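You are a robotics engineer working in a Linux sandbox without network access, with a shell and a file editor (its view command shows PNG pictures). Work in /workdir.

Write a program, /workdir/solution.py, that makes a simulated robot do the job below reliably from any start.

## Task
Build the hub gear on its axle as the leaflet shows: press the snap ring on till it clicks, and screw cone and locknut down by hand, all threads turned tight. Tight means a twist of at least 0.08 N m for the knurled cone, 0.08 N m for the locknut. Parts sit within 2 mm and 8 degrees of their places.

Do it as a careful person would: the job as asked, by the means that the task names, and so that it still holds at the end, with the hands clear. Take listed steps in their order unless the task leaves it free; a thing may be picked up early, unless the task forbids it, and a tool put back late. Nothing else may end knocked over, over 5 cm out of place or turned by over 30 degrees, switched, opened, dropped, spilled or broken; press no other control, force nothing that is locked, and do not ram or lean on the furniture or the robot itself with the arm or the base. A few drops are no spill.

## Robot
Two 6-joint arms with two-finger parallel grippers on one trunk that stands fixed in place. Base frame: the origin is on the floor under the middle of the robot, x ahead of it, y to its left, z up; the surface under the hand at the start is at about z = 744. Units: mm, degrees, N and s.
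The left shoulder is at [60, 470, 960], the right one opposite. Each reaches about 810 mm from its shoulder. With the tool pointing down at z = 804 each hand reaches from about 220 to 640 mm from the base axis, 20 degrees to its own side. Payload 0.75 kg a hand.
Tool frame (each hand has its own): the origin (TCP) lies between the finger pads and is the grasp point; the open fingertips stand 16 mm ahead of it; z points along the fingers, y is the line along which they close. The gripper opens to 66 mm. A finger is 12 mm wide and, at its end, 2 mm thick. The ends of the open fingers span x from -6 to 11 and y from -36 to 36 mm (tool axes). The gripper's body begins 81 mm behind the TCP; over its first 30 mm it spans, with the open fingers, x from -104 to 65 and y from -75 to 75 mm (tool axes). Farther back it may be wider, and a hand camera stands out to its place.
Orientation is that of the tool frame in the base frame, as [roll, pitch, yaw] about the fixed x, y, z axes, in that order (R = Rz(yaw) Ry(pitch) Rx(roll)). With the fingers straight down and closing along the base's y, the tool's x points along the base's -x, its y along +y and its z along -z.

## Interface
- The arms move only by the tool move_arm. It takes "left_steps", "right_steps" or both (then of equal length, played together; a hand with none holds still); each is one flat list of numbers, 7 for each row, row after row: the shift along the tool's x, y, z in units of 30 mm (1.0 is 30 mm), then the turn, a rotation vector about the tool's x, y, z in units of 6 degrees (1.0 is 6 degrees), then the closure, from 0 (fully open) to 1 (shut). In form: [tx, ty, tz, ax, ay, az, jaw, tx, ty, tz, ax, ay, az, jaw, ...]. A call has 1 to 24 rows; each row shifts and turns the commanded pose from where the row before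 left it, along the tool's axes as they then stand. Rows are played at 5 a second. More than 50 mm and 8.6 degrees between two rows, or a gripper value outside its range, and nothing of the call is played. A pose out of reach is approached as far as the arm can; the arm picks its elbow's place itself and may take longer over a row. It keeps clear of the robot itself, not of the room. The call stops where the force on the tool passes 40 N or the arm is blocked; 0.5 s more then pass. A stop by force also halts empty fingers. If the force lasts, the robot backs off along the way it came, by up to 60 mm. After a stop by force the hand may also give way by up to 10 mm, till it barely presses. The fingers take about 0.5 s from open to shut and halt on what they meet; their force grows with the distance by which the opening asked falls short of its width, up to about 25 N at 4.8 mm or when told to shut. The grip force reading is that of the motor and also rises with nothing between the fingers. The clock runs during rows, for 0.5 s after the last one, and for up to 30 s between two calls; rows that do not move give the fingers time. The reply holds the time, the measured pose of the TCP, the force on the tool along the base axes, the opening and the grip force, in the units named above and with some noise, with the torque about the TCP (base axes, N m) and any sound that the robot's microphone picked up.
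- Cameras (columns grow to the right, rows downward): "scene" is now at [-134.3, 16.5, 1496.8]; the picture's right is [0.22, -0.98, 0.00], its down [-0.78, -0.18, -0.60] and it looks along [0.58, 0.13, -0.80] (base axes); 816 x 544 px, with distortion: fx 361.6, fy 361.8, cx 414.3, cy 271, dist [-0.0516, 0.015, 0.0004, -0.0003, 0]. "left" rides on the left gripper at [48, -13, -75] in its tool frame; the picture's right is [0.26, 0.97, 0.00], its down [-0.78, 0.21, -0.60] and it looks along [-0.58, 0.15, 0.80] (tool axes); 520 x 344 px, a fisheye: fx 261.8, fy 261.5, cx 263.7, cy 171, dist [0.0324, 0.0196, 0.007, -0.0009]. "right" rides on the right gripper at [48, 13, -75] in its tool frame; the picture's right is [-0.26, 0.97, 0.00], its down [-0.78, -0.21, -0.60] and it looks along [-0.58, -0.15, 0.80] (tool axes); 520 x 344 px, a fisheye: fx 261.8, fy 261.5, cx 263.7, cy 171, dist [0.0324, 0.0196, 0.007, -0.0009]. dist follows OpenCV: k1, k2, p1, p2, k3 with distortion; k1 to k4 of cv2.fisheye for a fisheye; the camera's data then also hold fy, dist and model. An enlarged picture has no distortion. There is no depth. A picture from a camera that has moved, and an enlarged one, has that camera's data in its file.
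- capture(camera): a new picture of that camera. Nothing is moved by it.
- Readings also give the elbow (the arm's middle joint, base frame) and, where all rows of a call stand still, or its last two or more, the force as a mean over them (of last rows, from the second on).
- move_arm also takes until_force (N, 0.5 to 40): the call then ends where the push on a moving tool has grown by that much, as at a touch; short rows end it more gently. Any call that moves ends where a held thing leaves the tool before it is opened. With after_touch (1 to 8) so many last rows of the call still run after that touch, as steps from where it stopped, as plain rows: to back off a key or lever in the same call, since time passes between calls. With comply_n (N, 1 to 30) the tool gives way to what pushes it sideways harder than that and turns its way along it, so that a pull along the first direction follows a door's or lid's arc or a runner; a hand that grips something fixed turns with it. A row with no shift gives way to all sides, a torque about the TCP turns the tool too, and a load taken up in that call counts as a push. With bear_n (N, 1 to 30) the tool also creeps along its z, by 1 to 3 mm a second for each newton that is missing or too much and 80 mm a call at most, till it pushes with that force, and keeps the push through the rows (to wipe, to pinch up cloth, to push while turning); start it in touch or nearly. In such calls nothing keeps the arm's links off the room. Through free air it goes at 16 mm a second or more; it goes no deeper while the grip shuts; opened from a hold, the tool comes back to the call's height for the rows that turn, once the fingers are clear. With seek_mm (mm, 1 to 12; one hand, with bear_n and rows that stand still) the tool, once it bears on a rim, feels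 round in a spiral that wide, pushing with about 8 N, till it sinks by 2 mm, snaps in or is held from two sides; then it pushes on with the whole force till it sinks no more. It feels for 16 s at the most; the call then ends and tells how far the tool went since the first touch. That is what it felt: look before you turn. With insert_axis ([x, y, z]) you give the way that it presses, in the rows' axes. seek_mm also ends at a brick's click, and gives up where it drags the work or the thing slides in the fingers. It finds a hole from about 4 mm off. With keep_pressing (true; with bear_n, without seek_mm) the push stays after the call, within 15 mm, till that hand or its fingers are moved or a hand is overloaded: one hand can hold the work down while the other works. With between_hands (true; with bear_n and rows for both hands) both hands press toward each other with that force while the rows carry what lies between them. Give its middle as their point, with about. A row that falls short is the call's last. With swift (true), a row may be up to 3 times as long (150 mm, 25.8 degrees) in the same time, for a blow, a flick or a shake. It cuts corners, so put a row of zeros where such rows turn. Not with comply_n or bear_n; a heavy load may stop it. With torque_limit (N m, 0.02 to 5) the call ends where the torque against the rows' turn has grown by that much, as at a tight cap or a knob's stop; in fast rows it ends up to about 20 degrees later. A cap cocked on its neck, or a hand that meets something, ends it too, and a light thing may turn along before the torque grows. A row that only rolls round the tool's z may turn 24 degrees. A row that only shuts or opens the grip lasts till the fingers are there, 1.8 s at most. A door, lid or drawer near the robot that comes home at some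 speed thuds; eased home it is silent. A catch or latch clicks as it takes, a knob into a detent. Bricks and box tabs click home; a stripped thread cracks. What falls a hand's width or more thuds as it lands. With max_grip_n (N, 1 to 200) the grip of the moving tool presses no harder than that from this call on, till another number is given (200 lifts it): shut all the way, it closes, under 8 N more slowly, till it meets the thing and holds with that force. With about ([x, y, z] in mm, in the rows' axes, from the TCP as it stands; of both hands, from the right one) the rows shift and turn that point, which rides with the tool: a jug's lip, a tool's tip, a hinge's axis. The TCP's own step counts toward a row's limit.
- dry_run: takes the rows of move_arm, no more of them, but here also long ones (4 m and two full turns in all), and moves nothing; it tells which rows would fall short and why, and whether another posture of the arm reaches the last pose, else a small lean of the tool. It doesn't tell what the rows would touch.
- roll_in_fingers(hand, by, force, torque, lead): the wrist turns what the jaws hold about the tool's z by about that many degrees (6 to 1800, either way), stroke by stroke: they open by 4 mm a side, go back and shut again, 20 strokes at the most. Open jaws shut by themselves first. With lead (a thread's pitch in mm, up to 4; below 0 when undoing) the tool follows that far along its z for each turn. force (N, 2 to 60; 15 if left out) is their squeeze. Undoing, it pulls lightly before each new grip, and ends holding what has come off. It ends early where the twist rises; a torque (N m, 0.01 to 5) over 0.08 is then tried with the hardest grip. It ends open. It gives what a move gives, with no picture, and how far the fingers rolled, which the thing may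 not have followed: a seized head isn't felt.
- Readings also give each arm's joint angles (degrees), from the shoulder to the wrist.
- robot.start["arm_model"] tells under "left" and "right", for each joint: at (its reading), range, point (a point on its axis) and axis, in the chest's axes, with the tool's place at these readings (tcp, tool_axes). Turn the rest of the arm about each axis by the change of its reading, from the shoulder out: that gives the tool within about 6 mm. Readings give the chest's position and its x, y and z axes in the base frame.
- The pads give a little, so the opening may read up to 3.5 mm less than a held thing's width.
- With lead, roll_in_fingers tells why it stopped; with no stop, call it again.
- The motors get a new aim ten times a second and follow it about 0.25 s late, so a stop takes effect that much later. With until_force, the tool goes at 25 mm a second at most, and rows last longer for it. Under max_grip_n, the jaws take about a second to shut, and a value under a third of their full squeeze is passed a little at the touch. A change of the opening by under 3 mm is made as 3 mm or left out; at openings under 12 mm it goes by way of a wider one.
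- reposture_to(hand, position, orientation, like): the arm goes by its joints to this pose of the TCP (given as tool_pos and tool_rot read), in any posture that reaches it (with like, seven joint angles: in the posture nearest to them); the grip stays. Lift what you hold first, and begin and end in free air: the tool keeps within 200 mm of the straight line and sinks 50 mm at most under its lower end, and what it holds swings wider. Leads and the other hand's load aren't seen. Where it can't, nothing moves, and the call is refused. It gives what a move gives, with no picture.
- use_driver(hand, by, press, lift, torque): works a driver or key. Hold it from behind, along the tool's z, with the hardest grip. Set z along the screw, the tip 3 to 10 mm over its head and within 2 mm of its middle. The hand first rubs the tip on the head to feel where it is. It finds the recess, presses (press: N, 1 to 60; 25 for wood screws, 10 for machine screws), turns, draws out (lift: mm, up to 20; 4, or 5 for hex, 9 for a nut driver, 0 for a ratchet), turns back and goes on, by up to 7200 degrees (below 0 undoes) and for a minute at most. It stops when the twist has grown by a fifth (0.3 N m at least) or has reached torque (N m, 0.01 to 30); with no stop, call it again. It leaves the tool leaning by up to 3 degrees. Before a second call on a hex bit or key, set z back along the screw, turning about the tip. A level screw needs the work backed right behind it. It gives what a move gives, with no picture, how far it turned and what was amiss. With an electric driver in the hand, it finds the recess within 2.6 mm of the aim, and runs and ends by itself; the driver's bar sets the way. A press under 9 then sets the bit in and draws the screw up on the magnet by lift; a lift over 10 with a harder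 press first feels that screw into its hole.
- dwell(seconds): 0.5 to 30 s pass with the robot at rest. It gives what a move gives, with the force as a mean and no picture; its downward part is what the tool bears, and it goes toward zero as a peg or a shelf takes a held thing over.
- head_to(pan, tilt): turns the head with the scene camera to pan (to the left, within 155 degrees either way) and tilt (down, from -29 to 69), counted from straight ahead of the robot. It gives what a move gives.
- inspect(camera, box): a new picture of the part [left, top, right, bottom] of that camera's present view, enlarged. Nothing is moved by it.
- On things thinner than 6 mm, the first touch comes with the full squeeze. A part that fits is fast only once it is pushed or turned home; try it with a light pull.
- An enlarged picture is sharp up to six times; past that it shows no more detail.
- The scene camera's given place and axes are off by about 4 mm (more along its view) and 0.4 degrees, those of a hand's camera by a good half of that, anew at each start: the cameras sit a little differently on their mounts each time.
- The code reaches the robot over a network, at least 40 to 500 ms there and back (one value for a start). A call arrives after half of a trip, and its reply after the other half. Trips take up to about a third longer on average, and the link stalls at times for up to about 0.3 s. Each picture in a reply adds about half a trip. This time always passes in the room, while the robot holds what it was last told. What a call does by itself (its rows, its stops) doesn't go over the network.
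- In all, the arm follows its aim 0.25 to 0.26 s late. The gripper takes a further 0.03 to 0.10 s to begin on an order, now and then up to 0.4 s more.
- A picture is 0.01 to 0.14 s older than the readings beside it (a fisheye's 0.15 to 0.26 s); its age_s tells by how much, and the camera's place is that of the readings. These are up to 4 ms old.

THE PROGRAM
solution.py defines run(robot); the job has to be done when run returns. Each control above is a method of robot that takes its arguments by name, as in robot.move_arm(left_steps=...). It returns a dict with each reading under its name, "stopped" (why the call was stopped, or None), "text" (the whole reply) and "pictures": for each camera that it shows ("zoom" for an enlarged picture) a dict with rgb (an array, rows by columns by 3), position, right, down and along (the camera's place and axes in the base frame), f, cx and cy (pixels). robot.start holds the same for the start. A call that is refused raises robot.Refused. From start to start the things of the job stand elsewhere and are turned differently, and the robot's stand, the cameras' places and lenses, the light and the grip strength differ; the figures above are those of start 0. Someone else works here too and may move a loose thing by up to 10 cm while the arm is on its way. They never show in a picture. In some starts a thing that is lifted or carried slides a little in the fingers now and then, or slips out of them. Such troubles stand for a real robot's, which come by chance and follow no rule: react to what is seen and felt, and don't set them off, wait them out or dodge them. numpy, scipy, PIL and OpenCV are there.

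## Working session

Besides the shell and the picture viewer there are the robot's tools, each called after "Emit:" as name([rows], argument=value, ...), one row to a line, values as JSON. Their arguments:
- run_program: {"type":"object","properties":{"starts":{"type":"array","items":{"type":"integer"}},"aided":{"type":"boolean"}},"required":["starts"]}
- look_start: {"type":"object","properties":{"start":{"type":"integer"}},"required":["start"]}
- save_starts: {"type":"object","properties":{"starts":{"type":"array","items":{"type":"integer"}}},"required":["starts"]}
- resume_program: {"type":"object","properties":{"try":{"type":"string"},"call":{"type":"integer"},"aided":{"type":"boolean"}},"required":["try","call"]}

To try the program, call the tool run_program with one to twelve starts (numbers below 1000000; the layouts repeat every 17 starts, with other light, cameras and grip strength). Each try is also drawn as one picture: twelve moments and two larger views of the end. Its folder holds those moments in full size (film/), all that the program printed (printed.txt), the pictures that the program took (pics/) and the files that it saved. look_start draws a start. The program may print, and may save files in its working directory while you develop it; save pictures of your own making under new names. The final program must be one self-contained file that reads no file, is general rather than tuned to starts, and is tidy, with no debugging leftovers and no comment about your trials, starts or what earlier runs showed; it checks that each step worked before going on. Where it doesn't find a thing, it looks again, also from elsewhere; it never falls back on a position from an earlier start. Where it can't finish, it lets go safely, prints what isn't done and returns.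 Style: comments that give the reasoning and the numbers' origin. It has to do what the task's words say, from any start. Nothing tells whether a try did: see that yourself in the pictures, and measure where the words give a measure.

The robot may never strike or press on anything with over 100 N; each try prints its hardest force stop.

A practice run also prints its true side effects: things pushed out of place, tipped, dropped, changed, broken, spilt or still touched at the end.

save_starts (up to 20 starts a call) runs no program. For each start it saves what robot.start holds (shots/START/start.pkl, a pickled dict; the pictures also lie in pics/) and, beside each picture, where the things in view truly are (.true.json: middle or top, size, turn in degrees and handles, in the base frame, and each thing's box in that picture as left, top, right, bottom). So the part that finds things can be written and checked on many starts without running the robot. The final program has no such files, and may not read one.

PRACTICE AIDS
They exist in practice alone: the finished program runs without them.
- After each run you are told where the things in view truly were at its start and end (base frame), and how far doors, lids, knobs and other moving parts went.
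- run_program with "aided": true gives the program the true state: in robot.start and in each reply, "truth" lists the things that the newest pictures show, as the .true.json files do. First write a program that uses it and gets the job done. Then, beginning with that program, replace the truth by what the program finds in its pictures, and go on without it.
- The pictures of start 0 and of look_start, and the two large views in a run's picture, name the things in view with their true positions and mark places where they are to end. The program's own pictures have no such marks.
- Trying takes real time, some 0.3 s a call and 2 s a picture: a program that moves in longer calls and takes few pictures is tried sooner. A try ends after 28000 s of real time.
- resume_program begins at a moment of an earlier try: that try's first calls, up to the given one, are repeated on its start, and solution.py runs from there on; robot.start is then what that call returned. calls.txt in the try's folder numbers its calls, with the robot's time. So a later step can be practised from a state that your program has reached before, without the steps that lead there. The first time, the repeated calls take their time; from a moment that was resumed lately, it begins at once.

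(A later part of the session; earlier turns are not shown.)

```bash
cd /workdir; wc -l src/*; cat src/60_bench.py src/70_survey.py
```

```text
    94 src/10_math.py
   318 src/20_vision.py
   243 src/30_shapes.py
   293 src/40_arm.py
   101 src/50_calibration.py
   207 src/55_finding.py
   165 src/60_bench.py
   213 src/70_survey.py
   120 src/75_planning.py
   257 src/80_handling.py
   115 src/85_fastening.py
   134 src/90_job.py
  2260 total
# ---------------------------------------------------------------------------------------------
# The bench as it is known, and the choice of grips that keep the hand clear of all that is on it.
# ---------------------------------------------------------------------------------------------

TILTS = np.arange(-178, 180, 6)  # of the hand in the part's frame; the large ones are for toppled parts
MOST_LEAN = 51  # beyond this the hand's camera or its motor would meet the mat
PLATFORM = (180, 838)  # the front edge (x) and top (z) of the plate that the arms stand on
AXLE_POSTS = [(0, 0, 44, 5), (0, 0, 22.6, 24), (0, 0, 13.1, 25.5), (0, 0, 9.4, SUN_TOP), (0, 0, AXLE_RADIUS, AXLE_TOP)]


@cache
def hand_points(width):
    """Points on the outside of the hand at this opening (tool frame), from its outlines in pictures."""
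    points = []
    levels = np.array([(-74, -22, 24, 8, 28), (-48, -26, 34, 6.6, 28), (-30, -18, 24, 4.4, 24), (0, -8, 13.4, 1.5, 10),
                       (16.2, -1.4, 8.7, 0, 1.6)])
    for z in (16.2, 14, 11, 8, 4, 0, -5, -10, -16, -23, -30, -39, -48, -60, -72):
        x0, x1, inner, outer = (np.interp(z, levels[:, 0], levels[:, k]) for k in range(1, 5))
        for y in (inner, outer):
            points += [(x, side * (width / 2 + y), z) for x in np.linspace(x0, x1, int((x1 - x0) / 6) + 3) for side in (-1, 1)]
    for xs, ys, z in (((-22, 22), (-77, 77), -75), ((37, 70), (-24, 24), -65), ((70, 70), (-24, 24), -90),
                      ((-110, -45), (-25, 25), -90), ((-110, -110), (-25, 25), -130)):
        points += [(x, y, z) for x in np.arange(xs[0], xs[1] + 1, 11) for y in np.arange(ys[0], ys[1] + 1, 9.6)]
    return np.array(points)


def opening_for(width, gap=5.0):
    """Below 12 mm the jaws would go by way of a wider opening anyway."""
    return float(np.clip(width + 2 * gap, 14, OPENING))


def grip_pose(kind, grip, tilt):
    """The tool's pose in the part's frame. A tilted finger is put on with its lower corner, the
    more so on a thin part."""
    R = hand_rotation(grip.bearing, tilt, 0, grip.slope)
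    corner = np.clip(tilt / 10, -2.5, 2.5) * (1.4 if kind.height < 4 else abs(tilt) < 30)
    return pose([*grip.point, kind.tip] - R @ (PADS + [corner, 0, 0]), R)


@cache
def grip_poses(kind):
    return np.array([[grip_pose(kind, grip, tilt) for tilt in TILTS] for grip in kind.grips])


class Part:
    def __init__(self, kind):
        self.kind, self.T, self.seat = kind, None, None  # no pose while it is held or lost

    @property
    def built(self):
        return self.seat is not None


class Bench:
    def __init__(self, axle):
        self.axle = axle
        self.parts = [Part(kind) for kind in KINDS for _ in range(kind.count)]

    def known(self, but=None):
        return [p for p in self.parts if p.T is not None and p is not but]

    def family(self, part):
        """A part with all that is built onto it."""
        return [part] + [p for other in self.known() if other.built and other.seat.host is part for p in self.family(other)]

    def move(self, part, T):
        change = T @ inverse(part.T)
        for member in self.family(part):
            member.T = change @ member.T

    def hiders(self, view, point, radius, but=()):
        """The things that may stand between a camera and what lies within a radius of a point."""
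        eye = view.camera[:3, 3]

        def near(middle, size):
            t = np.clip((middle - eye) @ (point - eye) / norm(point - eye) ** 2, 0, 1)
            return norm(eye + t * (point - eye) - middle) < size + radius

        things = [(p.kind.shape, p.T, 0.3) for p in self.known()
                  if p not in but and near(p.T[:3, 3], p.kind.radius + p.kind.height)]
        return things + [(AXLE, self.axle, 0.3)] * bool(near(apply(self.axle, [0, 0, 50]), 75))

    def posts(self, but=None):
        rows = [(*apply(self.axle, [x, y, 0])[:2], r, self.axle[2, 3] + top) for x, y, r, top in AXLE_POSTS]
        for _, x, y, radius, seat, stub, top in PEGS:
            at = apply(self.axle, [x, y, 0])
            rows += [(*at[:2], radius, at[2] + seat), (*at[:2], stub, at[2] + top)]
        for p in self.known(but):
            slope, rise = math.sin(lean_of(p.T) * DEG), abs(p.T[2, 2])
            for x, y, r, top in p.kind.posts:
                at = apply(p.T, [x, y, top / 2])
                rows.append((*at[:2], r + top / 2 * slope + 1.5 * (not p.built), at[2] + top / 2 * rise + r * slope))
        return np.array(rows)

    def clearance(self, points, but=None):
        """For each set of points, its least distance from anything. Grazing a top does less harm than
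        running into a side, and heights are known well, so a mm above a top counts as three."""
        points = np.asarray(points, np.float32)
        local = (points - self.axle[:3, 3]) @ self.axle[:3, :3]
        x, y, z = np.moveaxis(local, -1, 0)
        least = 2 * z + 1
        least = np.minimum(least, (165 + 0.55 * z - x) / 1.15)  # the leaflets lean back by 30 degrees
        least = np.minimum(least, np.maximum(y - MAT[1][0] + 30, z - 25))  # the other kit, to the right
        least = np.minimum(least, np.maximum(points[..., 0] - PLATFORM[0], points[..., 2] - PLATFORM[1]))
        low, high = points.reshape(-1, 3).min(0) - 10, points.reshape(-1, 3).max(0) + 10
        for px, py, r, top in self.posts(but):
            if low[0] - r < px < high[0] + r and low[1] - r < py < high[1] + r and top > low[2]:
                near = points[..., 2] < top + 5
                p = points[near]
                least[near] = np.minimum(least[near], np.maximum(np.hypot(p[:, 0] - px, p[:, 1] - py) - r, 2 * (p[:, 2] - top) + 1))
        return least.min(-1)

    def inside(self, kind, T):
        """Whether a part at T would lie in the room that a known thing takes up."""
        points = apply(T, kind.shape.edges(1e4 * UP)[0])
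        return any(shape.holds(apply(inverse(place), points)).mean() > 0.2 or
                   shape is kind.shape and norm((place - T)[:3, 3]) < 4 for shape, place in
                   [(AXLE, self.axle)] + [(p.kind.shape, p.T) for p in self.known()])

    def over_axle(self, tools):
        """For tool poses, whether the axle would reach into the wrist or the gripper's motor."""
        axle = apply(self.axle, [[0, 0, z] for z in range(60, int(AXLE_TOP) + 9, 8)])
        x, y, z = np.moveaxis((axle - tools[..., None, :3, 3]) @ tools[..., :3, :3], -1, 0)
        return ((z < -90) & (np.abs(y) < 40) & (x < 60) & (x > np.where(z < -140, -55, -118))).any(-1)

    def grip_costs(self, arms, part, T, rise=40.0, lifts=(0, 2.5), gap=5.0, care=1.0):
        """How bad each (arm, grip, tilt) is for a part that stands at T, and by how much the hand
        has to stay higher for it. The hand has to be able to rise straight up from there."""
        kind = part.kind
        tools = shifted(T, max(0, self.axle[2, 3] - kind.lowest(T)) * UP) @ grip_poses(kind)
        lean = np.arccos(np.clip(-tools[..., 2, 2], -1, 1)) / DEG
        risen = tools + pose([0, 0, rise]) - np.eye(4)
        rooms = np.array([np.minimum(arm.room(tools), arm.room(risen)) for arm in arms])
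        cost, lift = np.full(tools.shape[:2], np.inf), np.zeros(tools.shape[:2])
        widths = np.array([grip.width for grip in kind.grips])[:, None]
        # The fingers close about level, or they would wring the part.
        slopes = np.abs(np.arcsin(tools[..., 2, 1]) / DEG) - np.array([abs(grip.slope) for grip in kind.grips])[:, None]
        for width in np.unique(widths):
            use = (rooms.max(0) > 0) & (widths == width) & (lean < MOST_LEAN) & (slopes < 25) & ~self.over_axle(tools)
            if not use.any():
                continue
            hand = np.vstack([hand_points(width), hand_points(opening_for(width, gap))[:140]])
            cloud = hand @ np.swapaxes(tools[use][:, :3, :3], 1, 2) + tools[use][:, None, :3, 3]
            for height in lifts:
                clear = self.clearance(cloud + height * UP, part)
                new = np.where(clear > 1, 5 / np.clip(clear, 1, 10) + 0.25 * height, np.inf)
                lift[use] = np.where(new < cost[use], height, lift[use])
                cost[use] = np.minimum(new, cost[use])
        # The axle should not stand between the camera and the part.
        sight, to_axle = (tools @ pose([48, 0, -75]))[..., :2, 3] - T[:2, 3], self.axle[:2, 3] - T[:2, 3]
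        along = np.clip((sight @ to_axle) / (sight ** 2).sum(-1), 0, 0.6)[..., None]
        hidden = (np.linalg.norm(along * sight - to_axle, axis=-1) < 11) & (norm(to_axle) > 11)
        # A stretched arm lands less precisely: to 0.3 mm at an elbow angle of 70, to 1 mm at 35.
        stretch = np.array([np.nan_to_num(75 - joints(arm.side, tools)[..., 2]).clip(0) / 30 for arm in arms])
        cost = cost + 8 / (np.clip(rooms, 0, 30) + 3) + (lean / 31) ** 2 + 8 * np.abs(tools[..., 2, 1])
        return np.where(rooms > 0, cost + care * (stretch ** 2 + hidden) / 2, np.inf), lift

    def free_spots(self, part):
        """Places on the mat where a part can be laid, each with the room around it."""
        spots = level_grid(self.axle, *(np.add(span, (1, -1) * np.array(part.kind.radius + 6)) for span in MAT), 0, 7)
        spots, posts = spots.reshape(-1, 3), self.posts(part)
        gaps = (np.linalg.norm(spots[:, None, :2] - posts[:, :2], axis=2) - posts[:, 2]).min(1) - part.kind.radius
        return [(spot, gap) for spot, gap in zip(spots, gaps) if gap > 4]


# ---------------------------------------------------------------------------------------------
# Moving about and keeping track of the parts.
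# ---------------------------------------------------------------------------------------------

CRUISE = TABLE + AXLE_TOP + 22  # nothing that the hand has or holds travels lower than this


class Cell:
    """The robot at the bench: it travels, looks, and knows where the parts are."""

    def __init__(self, robot):
        self.robot = robot
        self.arms = [Arm(robot, side) for side in SHOULDERS]
        self.bench = self.scene = self.scene_fix = None
        self.first_views = []  # the head's pictures of the untouched bench, to tell later what has changed
        self.refuted = []  # (kind, place) where a close look found no such part

    def start(self):
        for arm in self.arms:
            arm.jump(arm.rest_pose)
        calibration = Calibration(self.arms, self.seek_axle())
        for arm in self.arms:
            self.bench = Bench(calibration.axle)
            seen = 0
            for k, T in enumerate(calibration.viewpoints(arm)):
                self.travel(arm, T, rest=4)
                if sum(a is arm for a, _ in calibration.fingers) < 1 + (k > 2):
                    calibration.see_fingers(arm)
                seen += calibration.see_stand(arm)
                calibration.solve()
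            if seen < 4:
                raise Trouble(f"the {arm.side} hand's camera does not make out the axle stand")
            print(arm.side, arm.errors, calibration.axle[:3, 3], np.abs(calibration.left).max())  #dbg
            self.park(arm)
        self.bench = Bench(calibration.axle)
        self.stands = [(a.side, q, T) for a, q, T in calibration.stands], [(a.side, T) for a, T in calibration.fingers]  #dbg
        self.align_head()
        self.survey()

    def face(self, point):
        way = point - self.robot.start["pictures"]["scene"]["position"]
        reply = self.robot.head_to(pan=heading(way), tilt=min(69, heading([norm(way[:2]), -way[2]])))
        self.scene = reply["pictures"].get("scene") or self.robot.capture(camera="scene")["pictures"]["scene"]
        self.scene_fix = np.eye(4)

    def scene_view(self, points):
        box = box_around(self.scene, self.scene_fix @ camera_pose(self.scene), points, 2)
        picture = self.robot.inspect(camera="scene", box=box)["pictures"]["zoom"]
        return View(picture, self.scene_fix @ camera_pose(picture))

    def seek_axle(self):
        """Look over all of the bench that the arms can reach, the middle first."""
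        for y in (0, 300, -300):
            self.face(np.array([450, y, TABLE]))
            axle = find_axle(self.scene_view([[450 + a, y + b, TABLE] for a, b in rectangle(260, 310)]))
            if axle is not None:
                self.face(axle[:3, 3])
                return axle
        raise Trouble("the axle stand was not found")

    def raised(self, arm, T, height=CRUISE):
        """The pose over T with all of the hand above a height. Where that is too far off, the hand
        leans outward."""
        points = arm.outline(OPENING)
        out = unit((T[:3, 3] - SHOULDERS[arm.side]) * [1, 1, 0])
        least = min(28, np.nan_to_num(joints(arm.side, T)[2], nan=28) - 0.1)
        for lean in range(0, 60, 2):
            high = turned(T, lean * np.cross(out, UP), apply(T, PADS))
            high = shifted(high, max(0, height - apply(high, points)[:, 2].min()) * UP)
            if joints(arm.side, high)[2] > least:
                return high
        raise Trouble("a pose is out of reach")

    def ascent(self, arm, T):
        """Joint readings from a pose up to cruising height."""
        lowest = apply(T, arm.outline(OPENING))[:, 2].min()
        heights = np.linspace(lowest, CRUISE, max(int((CRUISE - lowest) / 20), 0) + 2)
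        return [arm.readings_for(self.raised(arm, T, height)) for height in heights]

    def travel(self, arm, goal, opening=None, rest=2):
        """Up to cruising height, across by the joints, and straight down."""
        path, down = self.ascent(arm, arm.wanted)[1:], self.ascent(arm, goal)[::-1]
        start, end = path[-1], down[0]
        length = norm(arm.true_pose(start)[:3, 3] - arm.true_pose(end)[:3, 3])
        count = int(max((np.abs(end - start) / [4, 4, 4, 8, 8, 8]).max(), length / 35)) + 1
        across = [arm.readings_for(self.raised(arm, arm.true_pose(start + (end - start) * k / count)))
                  for k in range(count + 1)]
        # The arm cuts corners, so it pauses at both.
        arm.go(path + across + down, opening, rest)
        if arm.astray():
            arm.jump(goal)

    def park(self, arm):
        if norm(arm.tool[:3, 3] - arm.rest_pose[:3, 3]) > 30:
            self.travel(arm, arm.rest_pose, rest=0)

    def take(self, arm):
        """Clear the space for this arm."""
        for other in self.arms:
            if other is not arm:
                self.park(other)

    def note(self, found):
        """Give the best of the candidates to the parts whose places are not known. Pins and pawls come
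        last, since a corner of a larger part can look like one."""
        for merit, kind, T in sorted(found, key=lambda f: (f[1] in (PIN, PAWL_KIND), -f[0])):
            lost = [p for p in self.bench.parts if p.kind is kind and p.T is None]
            middle = kind.middle(T)
            taken = any(norm((p.kind.middle(p.T) - middle)[:2]) < 0.8 * (p.kind.radius + kind.radius)
                        for p in self.bench.known())
            on_stand = np.abs(apply(inverse(self.bench.axle), middle)[:2]).max() < 32
            doubt = 0.15 * sum(k is kind and norm(place - T[:3, 3]) < 8 for k, place in self.refuted)
            if lost and merit - doubt > {PIN: 0.88, PLANET: 0.68}.get(kind, 0.82) and not taken and not on_stand:
                lost[0].T = T
                print(f'   found {kind.name} {merit:.2f}', apply(inverse(self.bench.axle), T[:3, 3]), round(yaw_of(T)), round(lean_of(T)))  #dbg

    def missing(self):
        return [kind for kind in KINDS if any(p.kind is kind and p.T is None for p in self.bench.parts)]

    def align_head(self):
        """Correct the head camera's given pose, so that it sees the axle where the hands do."""
        axle = self.bench.axle
        view = self.scene_view(apply(axle, [[x, y, z] for x, y in rectangle(50, 50) for z in (0, 110)]))
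        T = slide(view, AXLE, [axle], 25, shrink=1)
        T = refine([(view, ())], AXLE, T, spread(8, 0.3, 0.6, 5), axle, reaches=(3, 2, 2)).T
        self.scene_fix = axle @ inverse(T)

    def standing(self):
        return [(AXLE, self.bench.axle, 0.5)] + [(p.kind.shape, p.T, 0.5) for p in self.bench.known()]

    def visit(self, point, distance, shunned=None):
        """Bring a hand's camera to where it has a clear view of a point, if need be from another
        side than a place that it has tried. Returns that arm."""
        best = (np.inf, None, None)
        for arm, tilt, roll, more in product(self.arms, range(-20, 45, 10), range(-135, 136, 45), (0, 40, 80)):
            R = hand_rotation(heading(point - SHOULDERS[arm.side]), tilt, roll)
            T = viewpoint(arm, R, point, distance + more)
            eye = (T @ arm.mount())[:3, 3]
            cost = 1 - unit(eye - point)[2] + more / 100 + abs(roll) / 1000 + 1 / max(arm.room(T), 0.1)
            cost += 0 if shunned is None else 2 * unit(eye - point) @ unit(shunned - point)
            if arm.room(T) > 2 and cost < best[0] and self.bench.clearance(apply(T, hand_points(OPENING))) > 15:
                cost += 2 * any(shape.hides(apply(inverse(place), [point + 8 * unit(eye - point)]),
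                                            apply(inverse(place), eye), 3)[0] for shape, place, _ in self.standing())
                best = (cost, arm, T) if cost < best[0] and not self.bench.over_axle(T) else best
        if best[1] is None:
            raise Trouble("a place cannot be looked at")
        self.take(best[1])
        self.travel(best[1], best[2], OPENING)
        return best[1]

    def examine(self, point, floors, doubt, shunned=None):
        """Look closely for the missing parts, in any attitude, around a point."""
        size = max(math.hypot(kind.radius, kind.height / 2) for kind in self.missing())
        arm = self.visit(point, 130 + doubt, shunned)
        view = arm.look(point, size + doubt)
        hiders = self.bench.hiders(view, point, size + doubt) + [arm.fingers(1)]
        found = [(kind, locate_fallen(view, kind, point, floor, hiders, doubt)) for kind in self.missing() for floor in floors]
        found = [(kind, T) for kind, T in found if agreement(view, kind.shape, T, hiders) > 0.55 and not self.bench.inside(kind, T)]
        print('   examine', point, [(k.name, round(agreement(view, k.shape, T, hiders), 2), round(evidence(view, k.shape, T, hiders)), round(lean_of(T))) for k, T in found])  #dbg
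        show('examine', view, [(k.shape, T, hiders) for k, T in found])  #dbg
        dump('examine', arm, view, self.missing()[0], pose(point), hiders, floors)  #dbg
        if found:
            kind, T = max(found, key=lambda f: evidence(view, f[0].shape, f[1], hiders))
            next(p for p in self.bench.parts if p.kind is kind and p.T is None).T = T
        return view.camera[:3, 3]

    def sweep(self):
        """Go over the mat with the hands' cameras, for what the head does not see."""
        bench = self.bench
        for x, y in product((-150, -20, 100), (0, 130, -130)):
            if self.missing():
                point = apply(bench.axle, [x, y, 0])
                arm = self.visit(point, 250)
                view = arm.look([point + polar(105, a) for a in range(0, 360, 45)], 1)
                self.note(spot(view, bench.axle, self.missing(), self.standing() + [arm.fingers(2)]))
                show('search', view, [(p.kind.shape, p.T) for p in bench.known()])  #dbg

    def survey(self):
        """Find the parts that are missing or have moved: first from the head, then with the hands."""
        bench, floor = self.bench, self.bench.axle[2, 3]
        for arm in self.arms:
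            self.park(arm)
        boxes = [(x - 20, y, 122, 142) for x, y in rectangle(85, 105)] + [(-20, 0, 300, 450)]
        views = [self.scene_view(apply(bench.axle, [[x + a, y + b, 5] for a, b in rectangle(*half)])) for x, y, *half in boxes]
        pairs, self.first_views = list(zip(views, self.first_views)), self.first_views or views
        for view, before in pairs[:4]:
            changed = changes(view, before)
            for part in bench.known():
                patch = changed[footprint(view, apply(part.T, part.kind.rims))]
                if not part.built and patch.size > 40 and patch.mean() > 0.25:
                    part.T = None
        lost = [p for p in bench.parts if p.T is None]
        print('   lost', [p.kind.name for p in lost])  #dbg
        self.note([found for view in views[:4] for found in spot(view, bench.axle, self.missing(), self.standing())])
        # What has moved may have fallen, so the head's guess only tells where to look.
        places = [p.kind.middle(p.T) for p in lost if p.T is not None and pairs]
        for part in lost * bool(pairs):
            part.T = None
        places += [place for view, before in pairs for place in strays(view, before, bench)[:4]]
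        for view, before in pairs: show('change', View(dict(rgb=view.rgb * (0.5 + 0.5 * changes(view, before)[..., None]), f=1, cx=0, cy=0), np.eye(4)))  #dbg
        for k, place in enumerate(places):
            near = [other for other in places[:k]] + [p.kind.middle(p.T) for p in lost if p.T is not None]
            if self.missing() and all(norm((place - other)[:2]) > 9 for other in near):
                self.examine(place, [floor], 14)
        eye = None
        for _ in range(3 * bool(pairs)):
            if self.missing():
                top = max([floor + 30] + [p.T[2, 3] + p.kind.height for p in bench.known() if p.built])
                eye = self.examine(apply(bench.axle, [0, 0, top - floor]), [top - 12, top], 30, eye)
        self.sweep()
        print('   missing', [k.name for k in self.missing()])  #dbg
```

```bash
cd /workdir; cat src/75_planning.py src/80_handling.py
```

```text
# ---------------------------------------------------------------------------------------------
# Choosing which hand takes which part, and how.
# ---------------------------------------------------------------------------------------------

RELAY = 3.0  # the cost of laying a part down on its way, to take it anew


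class Seat:
    """Where a part belongs: its pose in the frame of its host (None: the axle), the height over
    that at which it meets something to slide onto, and from how high it may be let go."""

    def __init__(self, host, local, mouth=0.0, drop=0.0):
        self.host, self.local, self.mouth, self.drop = host, local, mouth, drop
        self.costs = self.lifts = None


class Plan:
    def __init__(self, cost, arm, part, grip, tilt, seat=None, turn=0.0, lift=0.0):
        self.cost, self.arm, self.part, self.grip, self.tilt = cost, arm, part, grip, tilt
        self.seat, self.turn, self.lift = seat, turn, lift

    @property
    def hold(self):
        return grip_pose(self.part.kind, self.grip, self.tilt)

    @property
    def tool(self):
        return self.part.T @ self.hold


class Planner(Cell):
    def seat_pose(self, seat):
        return (self.bench.axle if seat.host is None else seat.host.T) @ seat.local

    def rate_seat(self, part, seat):
        lifts = np.linspace(0, seat.drop, math.ceil(seat.drop / 1.5) + 1)
        seat.costs, seat.lifts = self.bench.grip_costs(self.arms, part, self.seat_pose(seat), seat.mouth + RUN_UP,
                                                       lifts, 3, 2.5 if seat.mouth else 1)
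        if part.kind is PAWL_KIND and seat.mouth:
            seat.costs[:, 2:] = np.inf
        return seat.costs.min()

    def match(self, part, costs, seat):
        """The best way to take a part, whose grips have these costs, straight to a seat."""
        kind, best = part.kind, Plan(np.inf, None, part, None, None)
        for turn in range(0, 360, kind.turn):
            shift = round(turn / 360 * len(kind.grips))
            total = costs + np.roll(seat.costs, -shift, 1)
            a, g, t = np.unravel_index(total.argmin(), total.shape)
            if total[a, g, t] < best.cost:
                best = Plan(total[a, g, t], self.arms[a], part, kind.grips[g], TILTS[t], seat, turn,
                            seat.lifts[(g + shift) % len(kind.grips), t])
        return best

    def stopovers(self, part, arms, toppled=False):
        """A few roomy places on the mat that these arms reach well, as seats. A toppled part may
        also be laid on its side there, to face a way from which it can be stood up."""
        def badness(spot):
            return 40 / min(spot[1], 30) + sum(max(norm((spot[0] - SHOULDERS[a.side])[:2]) - 470, 0) / 40 for a in arms)

        kind, chosen = part.kind, []
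        for point, _ in sorted(self.bench.free_spots(part), key=badness):
            if len(chosen) < 3 + 2 * toppled and all(norm(point - other) > 30 + 20 * toppled for other in chosen):
                chosen.append(point)
        attitudes = [rot_z(yaw) for yaw in range(0, kind.turn, 30 if kind is PAWL_KIND else 360 if kind is SNAP_RING else 60)]
        attitudes += [rot_z(yaw) @ R for R in kind.falls if toppled and R is not ON_HEAD for yaw in range(0, 360, 45)]
        seats = [Seat(None, inverse(self.bench.axle) @ settled(kind, R, point, point[2]), drop=2.0)
                 for point in chosen for R in attitudes]
        return [seat for seat in seats if self.rate_seat(part, seat) < np.inf]

    def relay(self, part, costs, seat):
        """The first move of the easiest way to a seat over up to three stopovers, with the cost of all of it."""
        ends = [self.arms[c.min((1, 2)).argmin()] for c in (costs, seat.costs)]
        stops, onward = self.stopovers(part, ends, lean_of(part.T) > 45), copy(seat)
        for _ in range(3):
            rests = [self.match(part, stop.costs, onward).cost for stop in stops]
            onward.costs = np.min([seat.costs] + [stop.costs + rest for stop, rest in zip(stops, rests)], 0)
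        firsts = [self.match(part, costs, stop) for stop in stops]
        return min([(np.inf, None)] + [(first.cost + rest, first) for first, rest in zip(firsts, rests)], key=lambda f: f[0])

    def make_room(self, part):
        """The move that takes away a neighbour which keeps the hands from a part, or None."""
        others = [p for p in self.bench.known(part) if not p.built]
        for other in sorted(others, key=lambda p: norm((p.T - part.T)[:3, 3]) - p.kind.radius)[:4]:
            place, other.T = other.T, None
            helps = self.bench.grip_costs(self.arms, part, part.T)[0].min() < np.inf
            other.T = place
            costs = self.bench.grip_costs(self.arms, other, place)[0]
            if helps and costs.min() < np.inf:
                stops = self.stopovers(other, [self.arms[costs.min((1, 2)).argmin()]])
                plans = [self.match(other, costs, stop) for stop in stops]
                if plans:
                    return min(plans, key=lambda plan: plan.cost)
        return None

    def choose(self, parts, seats):
        """The next move: the easiest one of the best pairing of parts and seats. Where no one grip
        suits both ends, the move goes to a stopover on the mat."""
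        picks = {part: self.bench.grip_costs(self.arms, part, part.T)[0] for part in parts}
        plans = {(part, seat): self.match(part, picks[part], seat) for part in parts for seat in seats}

        def cost(pair):
            # A part that lies on the hub is in the way of the others, so it goes first.
            urgent = pair[0].T[2, 3] > TABLE + 25
            return min(plans[pair].cost, picks[pair[0]].min() + pair[1].costs.min() + RELAY, 100) - 50 * urgent

        pairings = [list(zip(order, others)) for order in permutations(parts) for others in permutations(seats)]
        part, seat = min(min(pairings, key=lambda pairs: sum(map(cost, pairs))), key=cost)
        best = plans[part, seat]
        print('  choose', part.kind.name, f'direct {best.cost:.1f} pick {picks[part].min():.1f} seat {seat.costs.min():.1f} lean {lean_of(part.T):.0f}')  #dbg
        if picks[part].min() == np.inf:
            best = self.make_room(part) or best
        elif picks[part].min() + seat.costs.min() + RELAY < best.cost:
            total, first = self.relay(part, picks[part], seat)
            best = first if total < best.cost else best
        if best.cost == np.inf:
            raise Trouble(f"no hand can take the {part.kind.name} to its place")
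        return best


# ---------------------------------------------------------------------------------------------
# Picking parts up and putting them in their places. Each arm keeps an error of its own of some
# tenths of a mm, so the hand that does a job measures both the part and the place with its camera.
# ---------------------------------------------------------------------------------------------

class Fitter(Planner):
    def sight(self, arm, part, T, margin):
        """A close-up of a part at T, with what may hide it."""
        kind = part.kind
        middle = kind.middle(T)
        view = arm.look(middle, math.hypot(kind.radius, kind.height / 2) + margin)
        if view is None:
            raise Trouble(f"the {kind.name} is out of the camera's view")
        hiders = self.bench.hiders(view, middle, kind.radius, self.bench.family(part))
        return view, hiders + ([arm.fingers(0.1)] if part is arm.part else arm.hiders(0.8))

    def see_loose(self, arm, part):
        kind, floor = part.kind, self.bench.axle[2, 3]
        view, hiders = self.sight(arm, part, part.T, 14)
        T, score = part.T, 0.0
        if lean_of(T) < 30 and T[2, 3] < floor + 16:
            T = locate(view, kind, part.T[:3, 3], self.bench.axle, hiders, 8, 3)
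            T = refine([(view, hiders)], kind.shape, T, spread(3, 3, 6, 0.7 + lean_of(T) / 10), reaches=(6, 4, 3, 2)).T
            T = by_lugs(view, kind, T, hiders)
            score = agreement(view, kind.shape, T, hiders)
        if score < 0.62:
            other = locate_fallen(view, kind, kind.middle(part.T), kind.lowest(part.T), hiders, 10)
            merit = agreement(view, kind.shape, other, hiders)
            T, score = (other, merit) if merit > max(score + 0.05, 0.52) else (T, score)
        show('far ' + kind.name, view, [(kind.shape, T, hiders)], f'{score:.2f}')  #dbg
        print(f'    loose {kind.name} score {score:.2f} lean {lean_of(T):.0f}', pose_step(T, part.T)[:3], T[:3, 3])  #dbg
        dump('loose', arm, view, kind, T, hiders, self.bench.axle[2, 3])  #dbg
        if score < 0.42:
            self.refuted.append((kind, part.T[:3, 3]))
            part.T = None
            raise Trouble(f"the {kind.name} is not where it was")
        part.T = T

    def see_held(self, arm):
        """Measure how the part lies in the fingers; it may have slid."""
        kind, expected = arm.part.kind, arm.tool @ arm.held
        view, hiders = self.sight(arm, arm.part, expected, 6)
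        if arm.width < 3:
            raise Trouble(f"the {kind.name} has slipped out of the hand")
        T = lock_on(view, kind.shape, twists(kind, expected, 3), 1.5, hiders, spread(1, 1.2, 4, 0.6))
        # Between the pads it can sink and swing about the line along which they close.
        swung = [turned(guess, angle * arm.tool[:3, 1], apply(arm.tool, PADS))
                 for guess in twists(kind, expected, 8, 1.2) for angle in (0, -5, 5, -10, 10)]
        T = likeliest(view, kind.shape, T, [lock_on(view, kind.shape, [shifted(guess, -sunk * UP) for guess in swung], 2.5,
                                                    hiders, spread(1.5, 2.5, 4, 1.2)) for sunk in (0, 3, 6, 9)], hiders)
        score = agreement(view, kind.shape, T, hiders)
        show('held ' + kind.name, view, [(kind.shape, T, hiders)], f'{score:.2f}')  #dbg
        print(f'    held {kind.name} score {score:.2f} w {arm.width}', pose_step(inverse(arm.tool) @ T, arm.held))  #dbg
        dump('held', arm, view, kind, T, hiders, expected[2, 3])  #dbg
        if score < 0.3:
            raise Trouble(f"the {kind.name} does not lie in the hand as it should")
        arm.held = inverse(arm.tool) @ T

    def see_stand(self, arm):
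        axle = self.bench.axle
        view = arm.look(apply(axle, [[x, y, 0] for x, y in rectangle(32, 32)] + [[0, 0, AXLE_TOP]]), 4)
        if view is None:
            return axle
        hiders = [(p.kind.shape, p.T, 0.7) for p in self.bench.known() if p.built] + arm.hiders(1.5)
        T = lock_on(view, AXLE, [axle], 4, hiders, spread(1, 0.22, 0.3, 0.6))
        show('stand', view, [(AXLE, T, hiders)], f'{agreement(view, AXLE, T, hiders):.2f}')  #dbg
        print(f'    stand {agreement(view, AXLE, T, hiders):.2f} n {len(matches(view, AXLE, T, hiders))}', pose_step(T, axle))  #dbg
        return T if agreement(view, AXLE, T, hiders) > 0.45 else axle

    def see_built(self, arm, part):
        """Measure a part that sits on the axle, with all that it bears: it has some play there and
        may have turned. A far turn is believed only if it fits clearly better."""
        kind, shape = part.kind, Shape()
        for member in self.bench.family(part):
            shape.add(member.kind.shape, inverse(part.T) @ member.T)
        view, hiders = self.sight(arm, part, part.T, 4)
        expected = pose(self.seat_pose(part.seat)[:3, 3], rot_z(yaw_of(part.T)))
        T, other = (lock_on(view, shape, twists(kind, expected, span, step), 3, hiders, spread(1, 0.3, 3, 0.5), expected)
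                    for span, step in ((8, 1), (90, 1.3)))
        if evidence(view, shape, other, hiders) > evidence(view, shape, T, hiders) + 20:
            T = other
        score = agreement(view, shape, T, hiders)  #dbg
        dump('built', arm, view, kind, T, hiders, expected[2, 3])  #dbg
        show('built ' + kind.name, view, [(shape, T, hiders)], f'{score:.2f}')  #dbg
        print(f'    built {kind.name} score {score:.2f}', pose_step(T, self.seat_pose(part.seat)))  #dbg
        self.bench.move(part, T)
        return T

    def see_host(self, arm, seat):
        if not seat.mouth:
            return self.bench.axle
        return self.see_stand(arm) if seat.host is None else self.see_built(arm, seat.host)

    def see_over(self, arm, part, T, span, twist=9):
        """The pose of a part that is expected at T or up to a span higher, or None if it is not seen."""
        kind = part.kind
        view, hiders = self.sight(arm, part, shifted(T, span / 2 * UP), 3 + span / 2)
        guesses = [shifted(guess, height * UP) for guess in twists(kind, T, twist) for height in np.arange(0, span + 1, 2)]
        seen = lock_on(view, kind.shape, guesses, 3, hiders, spread(0.7, 2, 4, 3), T)
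        score = agreement(view, kind.shape, seen, hiders)
        show('check ' + kind.name, view, [(kind.shape, seen, hiders)], f'{score:.2f}')  #dbg
        print(f'    check {kind.name} score {score:.2f}', pose_step(seen, T))  #dbg
        dump('check', arm, view, kind, seen, hiders, T[2, 3])  #dbg
        return seen if score > 0.45 else None

    def way_in(self, arm, goal, width):
        """The line along which the hand, with what it holds, best comes down to a pose."""
        lines, costs = zip(*arm.slants(goal))
        steps = np.array([[height * line for height in (7, 14, RUN_UP)] for line in lines])
        clear = self.bench.clearance(apply(goal, arm.outline(width)) + steps[:, :, None]).min(1)
        return lines[np.argmin(costs + 6 / np.clip(clear, 0.1, 6))]

    def hover(self, plan):
        kind = plan.part.kind
        self.take(plan.arm)
        self.travel(plan.arm, shifted(plan.tool, max(RUN_UP, kind.height - kind.tip + 20) * UP), OPENING)

    def grasp(self, plan):
        """Come down over a part with open fingers and shut them on it. For a part that lies flat on
        the mat, they go on till they touch that."""
        arm, part, width = plan.arm, plan.part, plan.grip.width
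        grounded = apply(plan.tool, hand_points(width))[:, 2].min() < self.bench.axle[2, 3] + 0.5
        allowed = 2.5 if grounded else min(1.8, (part.kind.height - part.kind.tip) / 3)
        for leniency in (1, 1, 1.3, 1.6):
            arm.opening = opening_for(width)
            arm.approach(plan.tool, PADS, self.way_in(arm, plan.tool, arm.opening), 1.5 * grounded)
            miss = apply(arm.tool, PADS) - apply(plan.tool, PADS)
            print('    shut: miss', miss, 'grounded' * bool(grounded))  #dbg
            if norm(miss[:2]) < 2 * leniency and -3 * leniency < miss[2] < allowed * leniency:
                arm.send([], 0, rest=1)
                break
            arm.go([arm.q] + arm.line(shifted(plan.tool, RUN_UP * UP), arm.tool, 6))
        print(f'    shut: width {arm.width} of {width}')  #dbg
        # The pads give, so the opening reads about 1 mm less than the part is wide.
        if abs(arm.width + 1 - width) > 2:
            arm.go([arm.q], opening_for(width), rest=3)
            arm.rise(30)
            raise Trouble(f"the fingers did not get hold of the {part.kind.name}")
        arm.held = inverse(arm.tool) @ part.T
        arm.held[1, 3] -= apply(arm.held, [*plan.grip.point, part.kind.tip])[1]

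    def pick(self, plan):
        """Take a loose part. The close look may call for another grip, and that for another look.
        Returns the plan as it was carried out, or None if the part lies so otherwise that it fails."""
        part, kind = plan.part, plan.part.kind
        for firmness in (1, 2, 4, 8):
            self.hover(plan)
            before, tool = plan, plan.tool
            self.see_loose(plan.arm, part)
            # A round part's yaw is arbitrary, so the grips are compared by where they put the hand.
            turn = unlikeness(part.T @ grip_poses(kind), tool)
            other = np.array([0.6 * (arm is not plan.arm) + np.minimum(25 * turn, 0.6) for arm in self.arms])
            plan = self.match(part, self.bench.grip_costs(self.arms, part, part.T)[0] + firmness * other, plan.seat)
            if plan.cost > before.cost + 4 + firmness:
                return None
            change = pose_step(plan.tool, tool)
            if plan.arm is before.arm and norm(change[3:]) < 25 and norm(change[:3]) < 10:
                break
        else:
            return None
        print(f'  pick {kind.name} {plan.arm.side} cost {plan.cost:.1f} b {plan.grip.bearing:.0f} tilt {plan.tilt} turn {plan.turn} lift {plan.lift:.1f} slope {plan.grip.slope}')  #dbg
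        self.grasp(plan)
        plan.arm.part, part.T = part, None
        plan.arm.rise(25, rest=2)
        self.see_held(plan.arm)
        return plan

    def aim(self, plan, host=None):
        """The tool pose that has the held part in its seat. One that has tipped far in the fingers
        can only be set down on the mat, as it hangs."""
        kind, seat, askew = plan.part.kind, plan.seat, plan.hold @ plan.arm.held
        T = (self.seat_pose(seat) if host is None else host @ seat.local) @ pose(rotation=rot_z(plan.turn))
        if lean_of(askew) > 14 and seat.mouth:
            raise Trouble(f"the {kind.name} has tipped in the fingers")
        if lean_of(askew) > 14:
            T = settled(kind, (T @ askew)[:3, :3], kind.middle(T), kind.lowest(T))
        elif kind.turn < 10:
            T = T @ pose(rotation=rot_z(yaw_of(askew)))
        return T @ inverse(plan.arm.held)

    def sink(self, arm, goal, point, lag, beyond):
        """Go straight down to a pose, aiming so far beyond it. The soft arm pushes with about 1.3 N for
        each mm that it falls behind, so it gives up at a lag. Returns by how much it misses the pose."""
        miss = apply(arm.tool, point) - apply(goal, point)
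        height = miss[2]
        trace = []  #dbg
        while True:
            trace.append((height, miss[2] - height))  #dbg
            step = min(lag - max(miss[2] - height, 0), max(miss[2] + 0.3, height + beyond), 4.5)
            if step < 1:
                print('    sink', *[f'{h:.0f}:{l:.1f}' for h, l in trace], miss[:2])  #dbg
                return miss
            arm.shift(-step * UP)
            height, miss = height - step, apply(arm.tool, point) - apply(goal, point)

    def insert(self, plan):
        """Bring the held part into its seat; where it lands on the rim, look again and try again.
        Returns the pose of the seat."""
        arm, seat, name = plan.arm, plan.seat, plan.part.kind.name
        lift = plan.lift * bool(seat.mouth)  # on the mat, the fingers may as well touch
        # Parts that go beside the axle first come down a little farther from it.
        away = (self.seat_pose(seat) - self.bench.axle)[:3, 3] * [1, 1, 0]
        away = 4 * unit(away) * (10 < norm(away) < 25)
        self.travel(arm, shifted(self.aim(plan), (seat.mouth + RUN_UP) * UP + away))
        # If two tries at the place as it is seen miss, the next ones go round it.
        for attempt, aside in enumerate([0 * UP] * 2 + [polar(r, 144 * k + 40 * r) for r in (0.8, 1.5) for k in range(5)]):
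            self.see_held(arm)
            host = self.see_host(arm, seat)
            goal, point, leeway = self.aim(plan, host), arm.held[:3, 3], attempt / 8
            entry = shifted(goal, max(seat.mouth, lift + 1) * UP)
            arm.approach(shifted(entry, aside), point, self.way_in(arm, entry, arm.width), 1.0)
            miss = self.sink(arm, shifted(goal, lift * UP), point, 4.5 + attempt // 4 * 1.5, 0 if lift else 2.5)
            print(f'    attempt {attempt}: above {miss[2]:.1f} lift {lift:.1f} mouth {seat.mouth:.0f}')  #dbg
            if not seat.mouth and miss[2] < 3 + plan.lift + attempt:
                return host @ seat.local
            # A part that is let go before it has entered has to hang right over its place.
            guided = miss[2] + lift < seat.mouth - 2.2
            if seat.mouth and miss[2] < 1.6 + leeway and (guided or norm(miss[:2]) < 0.8 + leeway):
                # If it has met a rim, it may have been pushed up through the fingers instead.
                self.see_held(arm)
                if (arm.tool @ arm.held)[2, 3] < apply(arm.tool, point)[2] + 1.5:
                    return host @ seat.local
            arm.go([arm.q] + arm.line(shifted(goal, (seat.mouth + RUN_UP) * UP), arm.tool, 6), rest=2)
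        raise Trouble(f"the {name} does not go into its place")

    def let_go(self, arm, width):
        """Take the push off, open a little and rise."""
        arm.go([arm.q], rest=0)
        arm.send([], opening_for(width, 3), rest=1)
        arm.part = None
        arm.rise(30, rest=2)

    def sits(self, T, place):
        """The tolerance is 2 mm and 8 degrees; sideways, the play of the part's host adds to it."""
        return norm((T - place)[:2, 3]) < 2.6 and abs((T - place)[2, 3]) < 1.9 and lean_of(T) < 6

    def put(self, plan):
        """Set the held part down and see whether it sits. One that does not stays a loose part."""
        arm, part, seat = plan.arm, plan.part, plan.seat
        place = self.insert(plan)
        T = arm.tool @ arm.held
        part.T = pose(place[:3, 3], rot_z(yaw_of(T))) if seat.mouth else settled(part.kind, T[:3, :3], part.kind.middle(T), self.bench.axle[2, 3])
        self.let_go(arm, plan.grip.width)
        if not seat.mouth:
            return
        for again in range(2):
            arm = self.visit(part.kind.middle(part.T), 140, arm.camera[:3, 3]) if again else arm
            seen = self.see_over(arm, part, shifted(part.T, -2 * UP), min(seat.mouth, 8) + 2)
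            if seen is not None and self.sits(seen, place):
                part.T, part.seat = pose(place[:3, 3], rot_z(yaw_of(seen))), seat
                return
        print('NOT SEATED', part.kind.name)  #dbg
        part.T = seen
        if seen is None:
            raise Trouble(f"the {part.kind.name} is not seen in its place")
```

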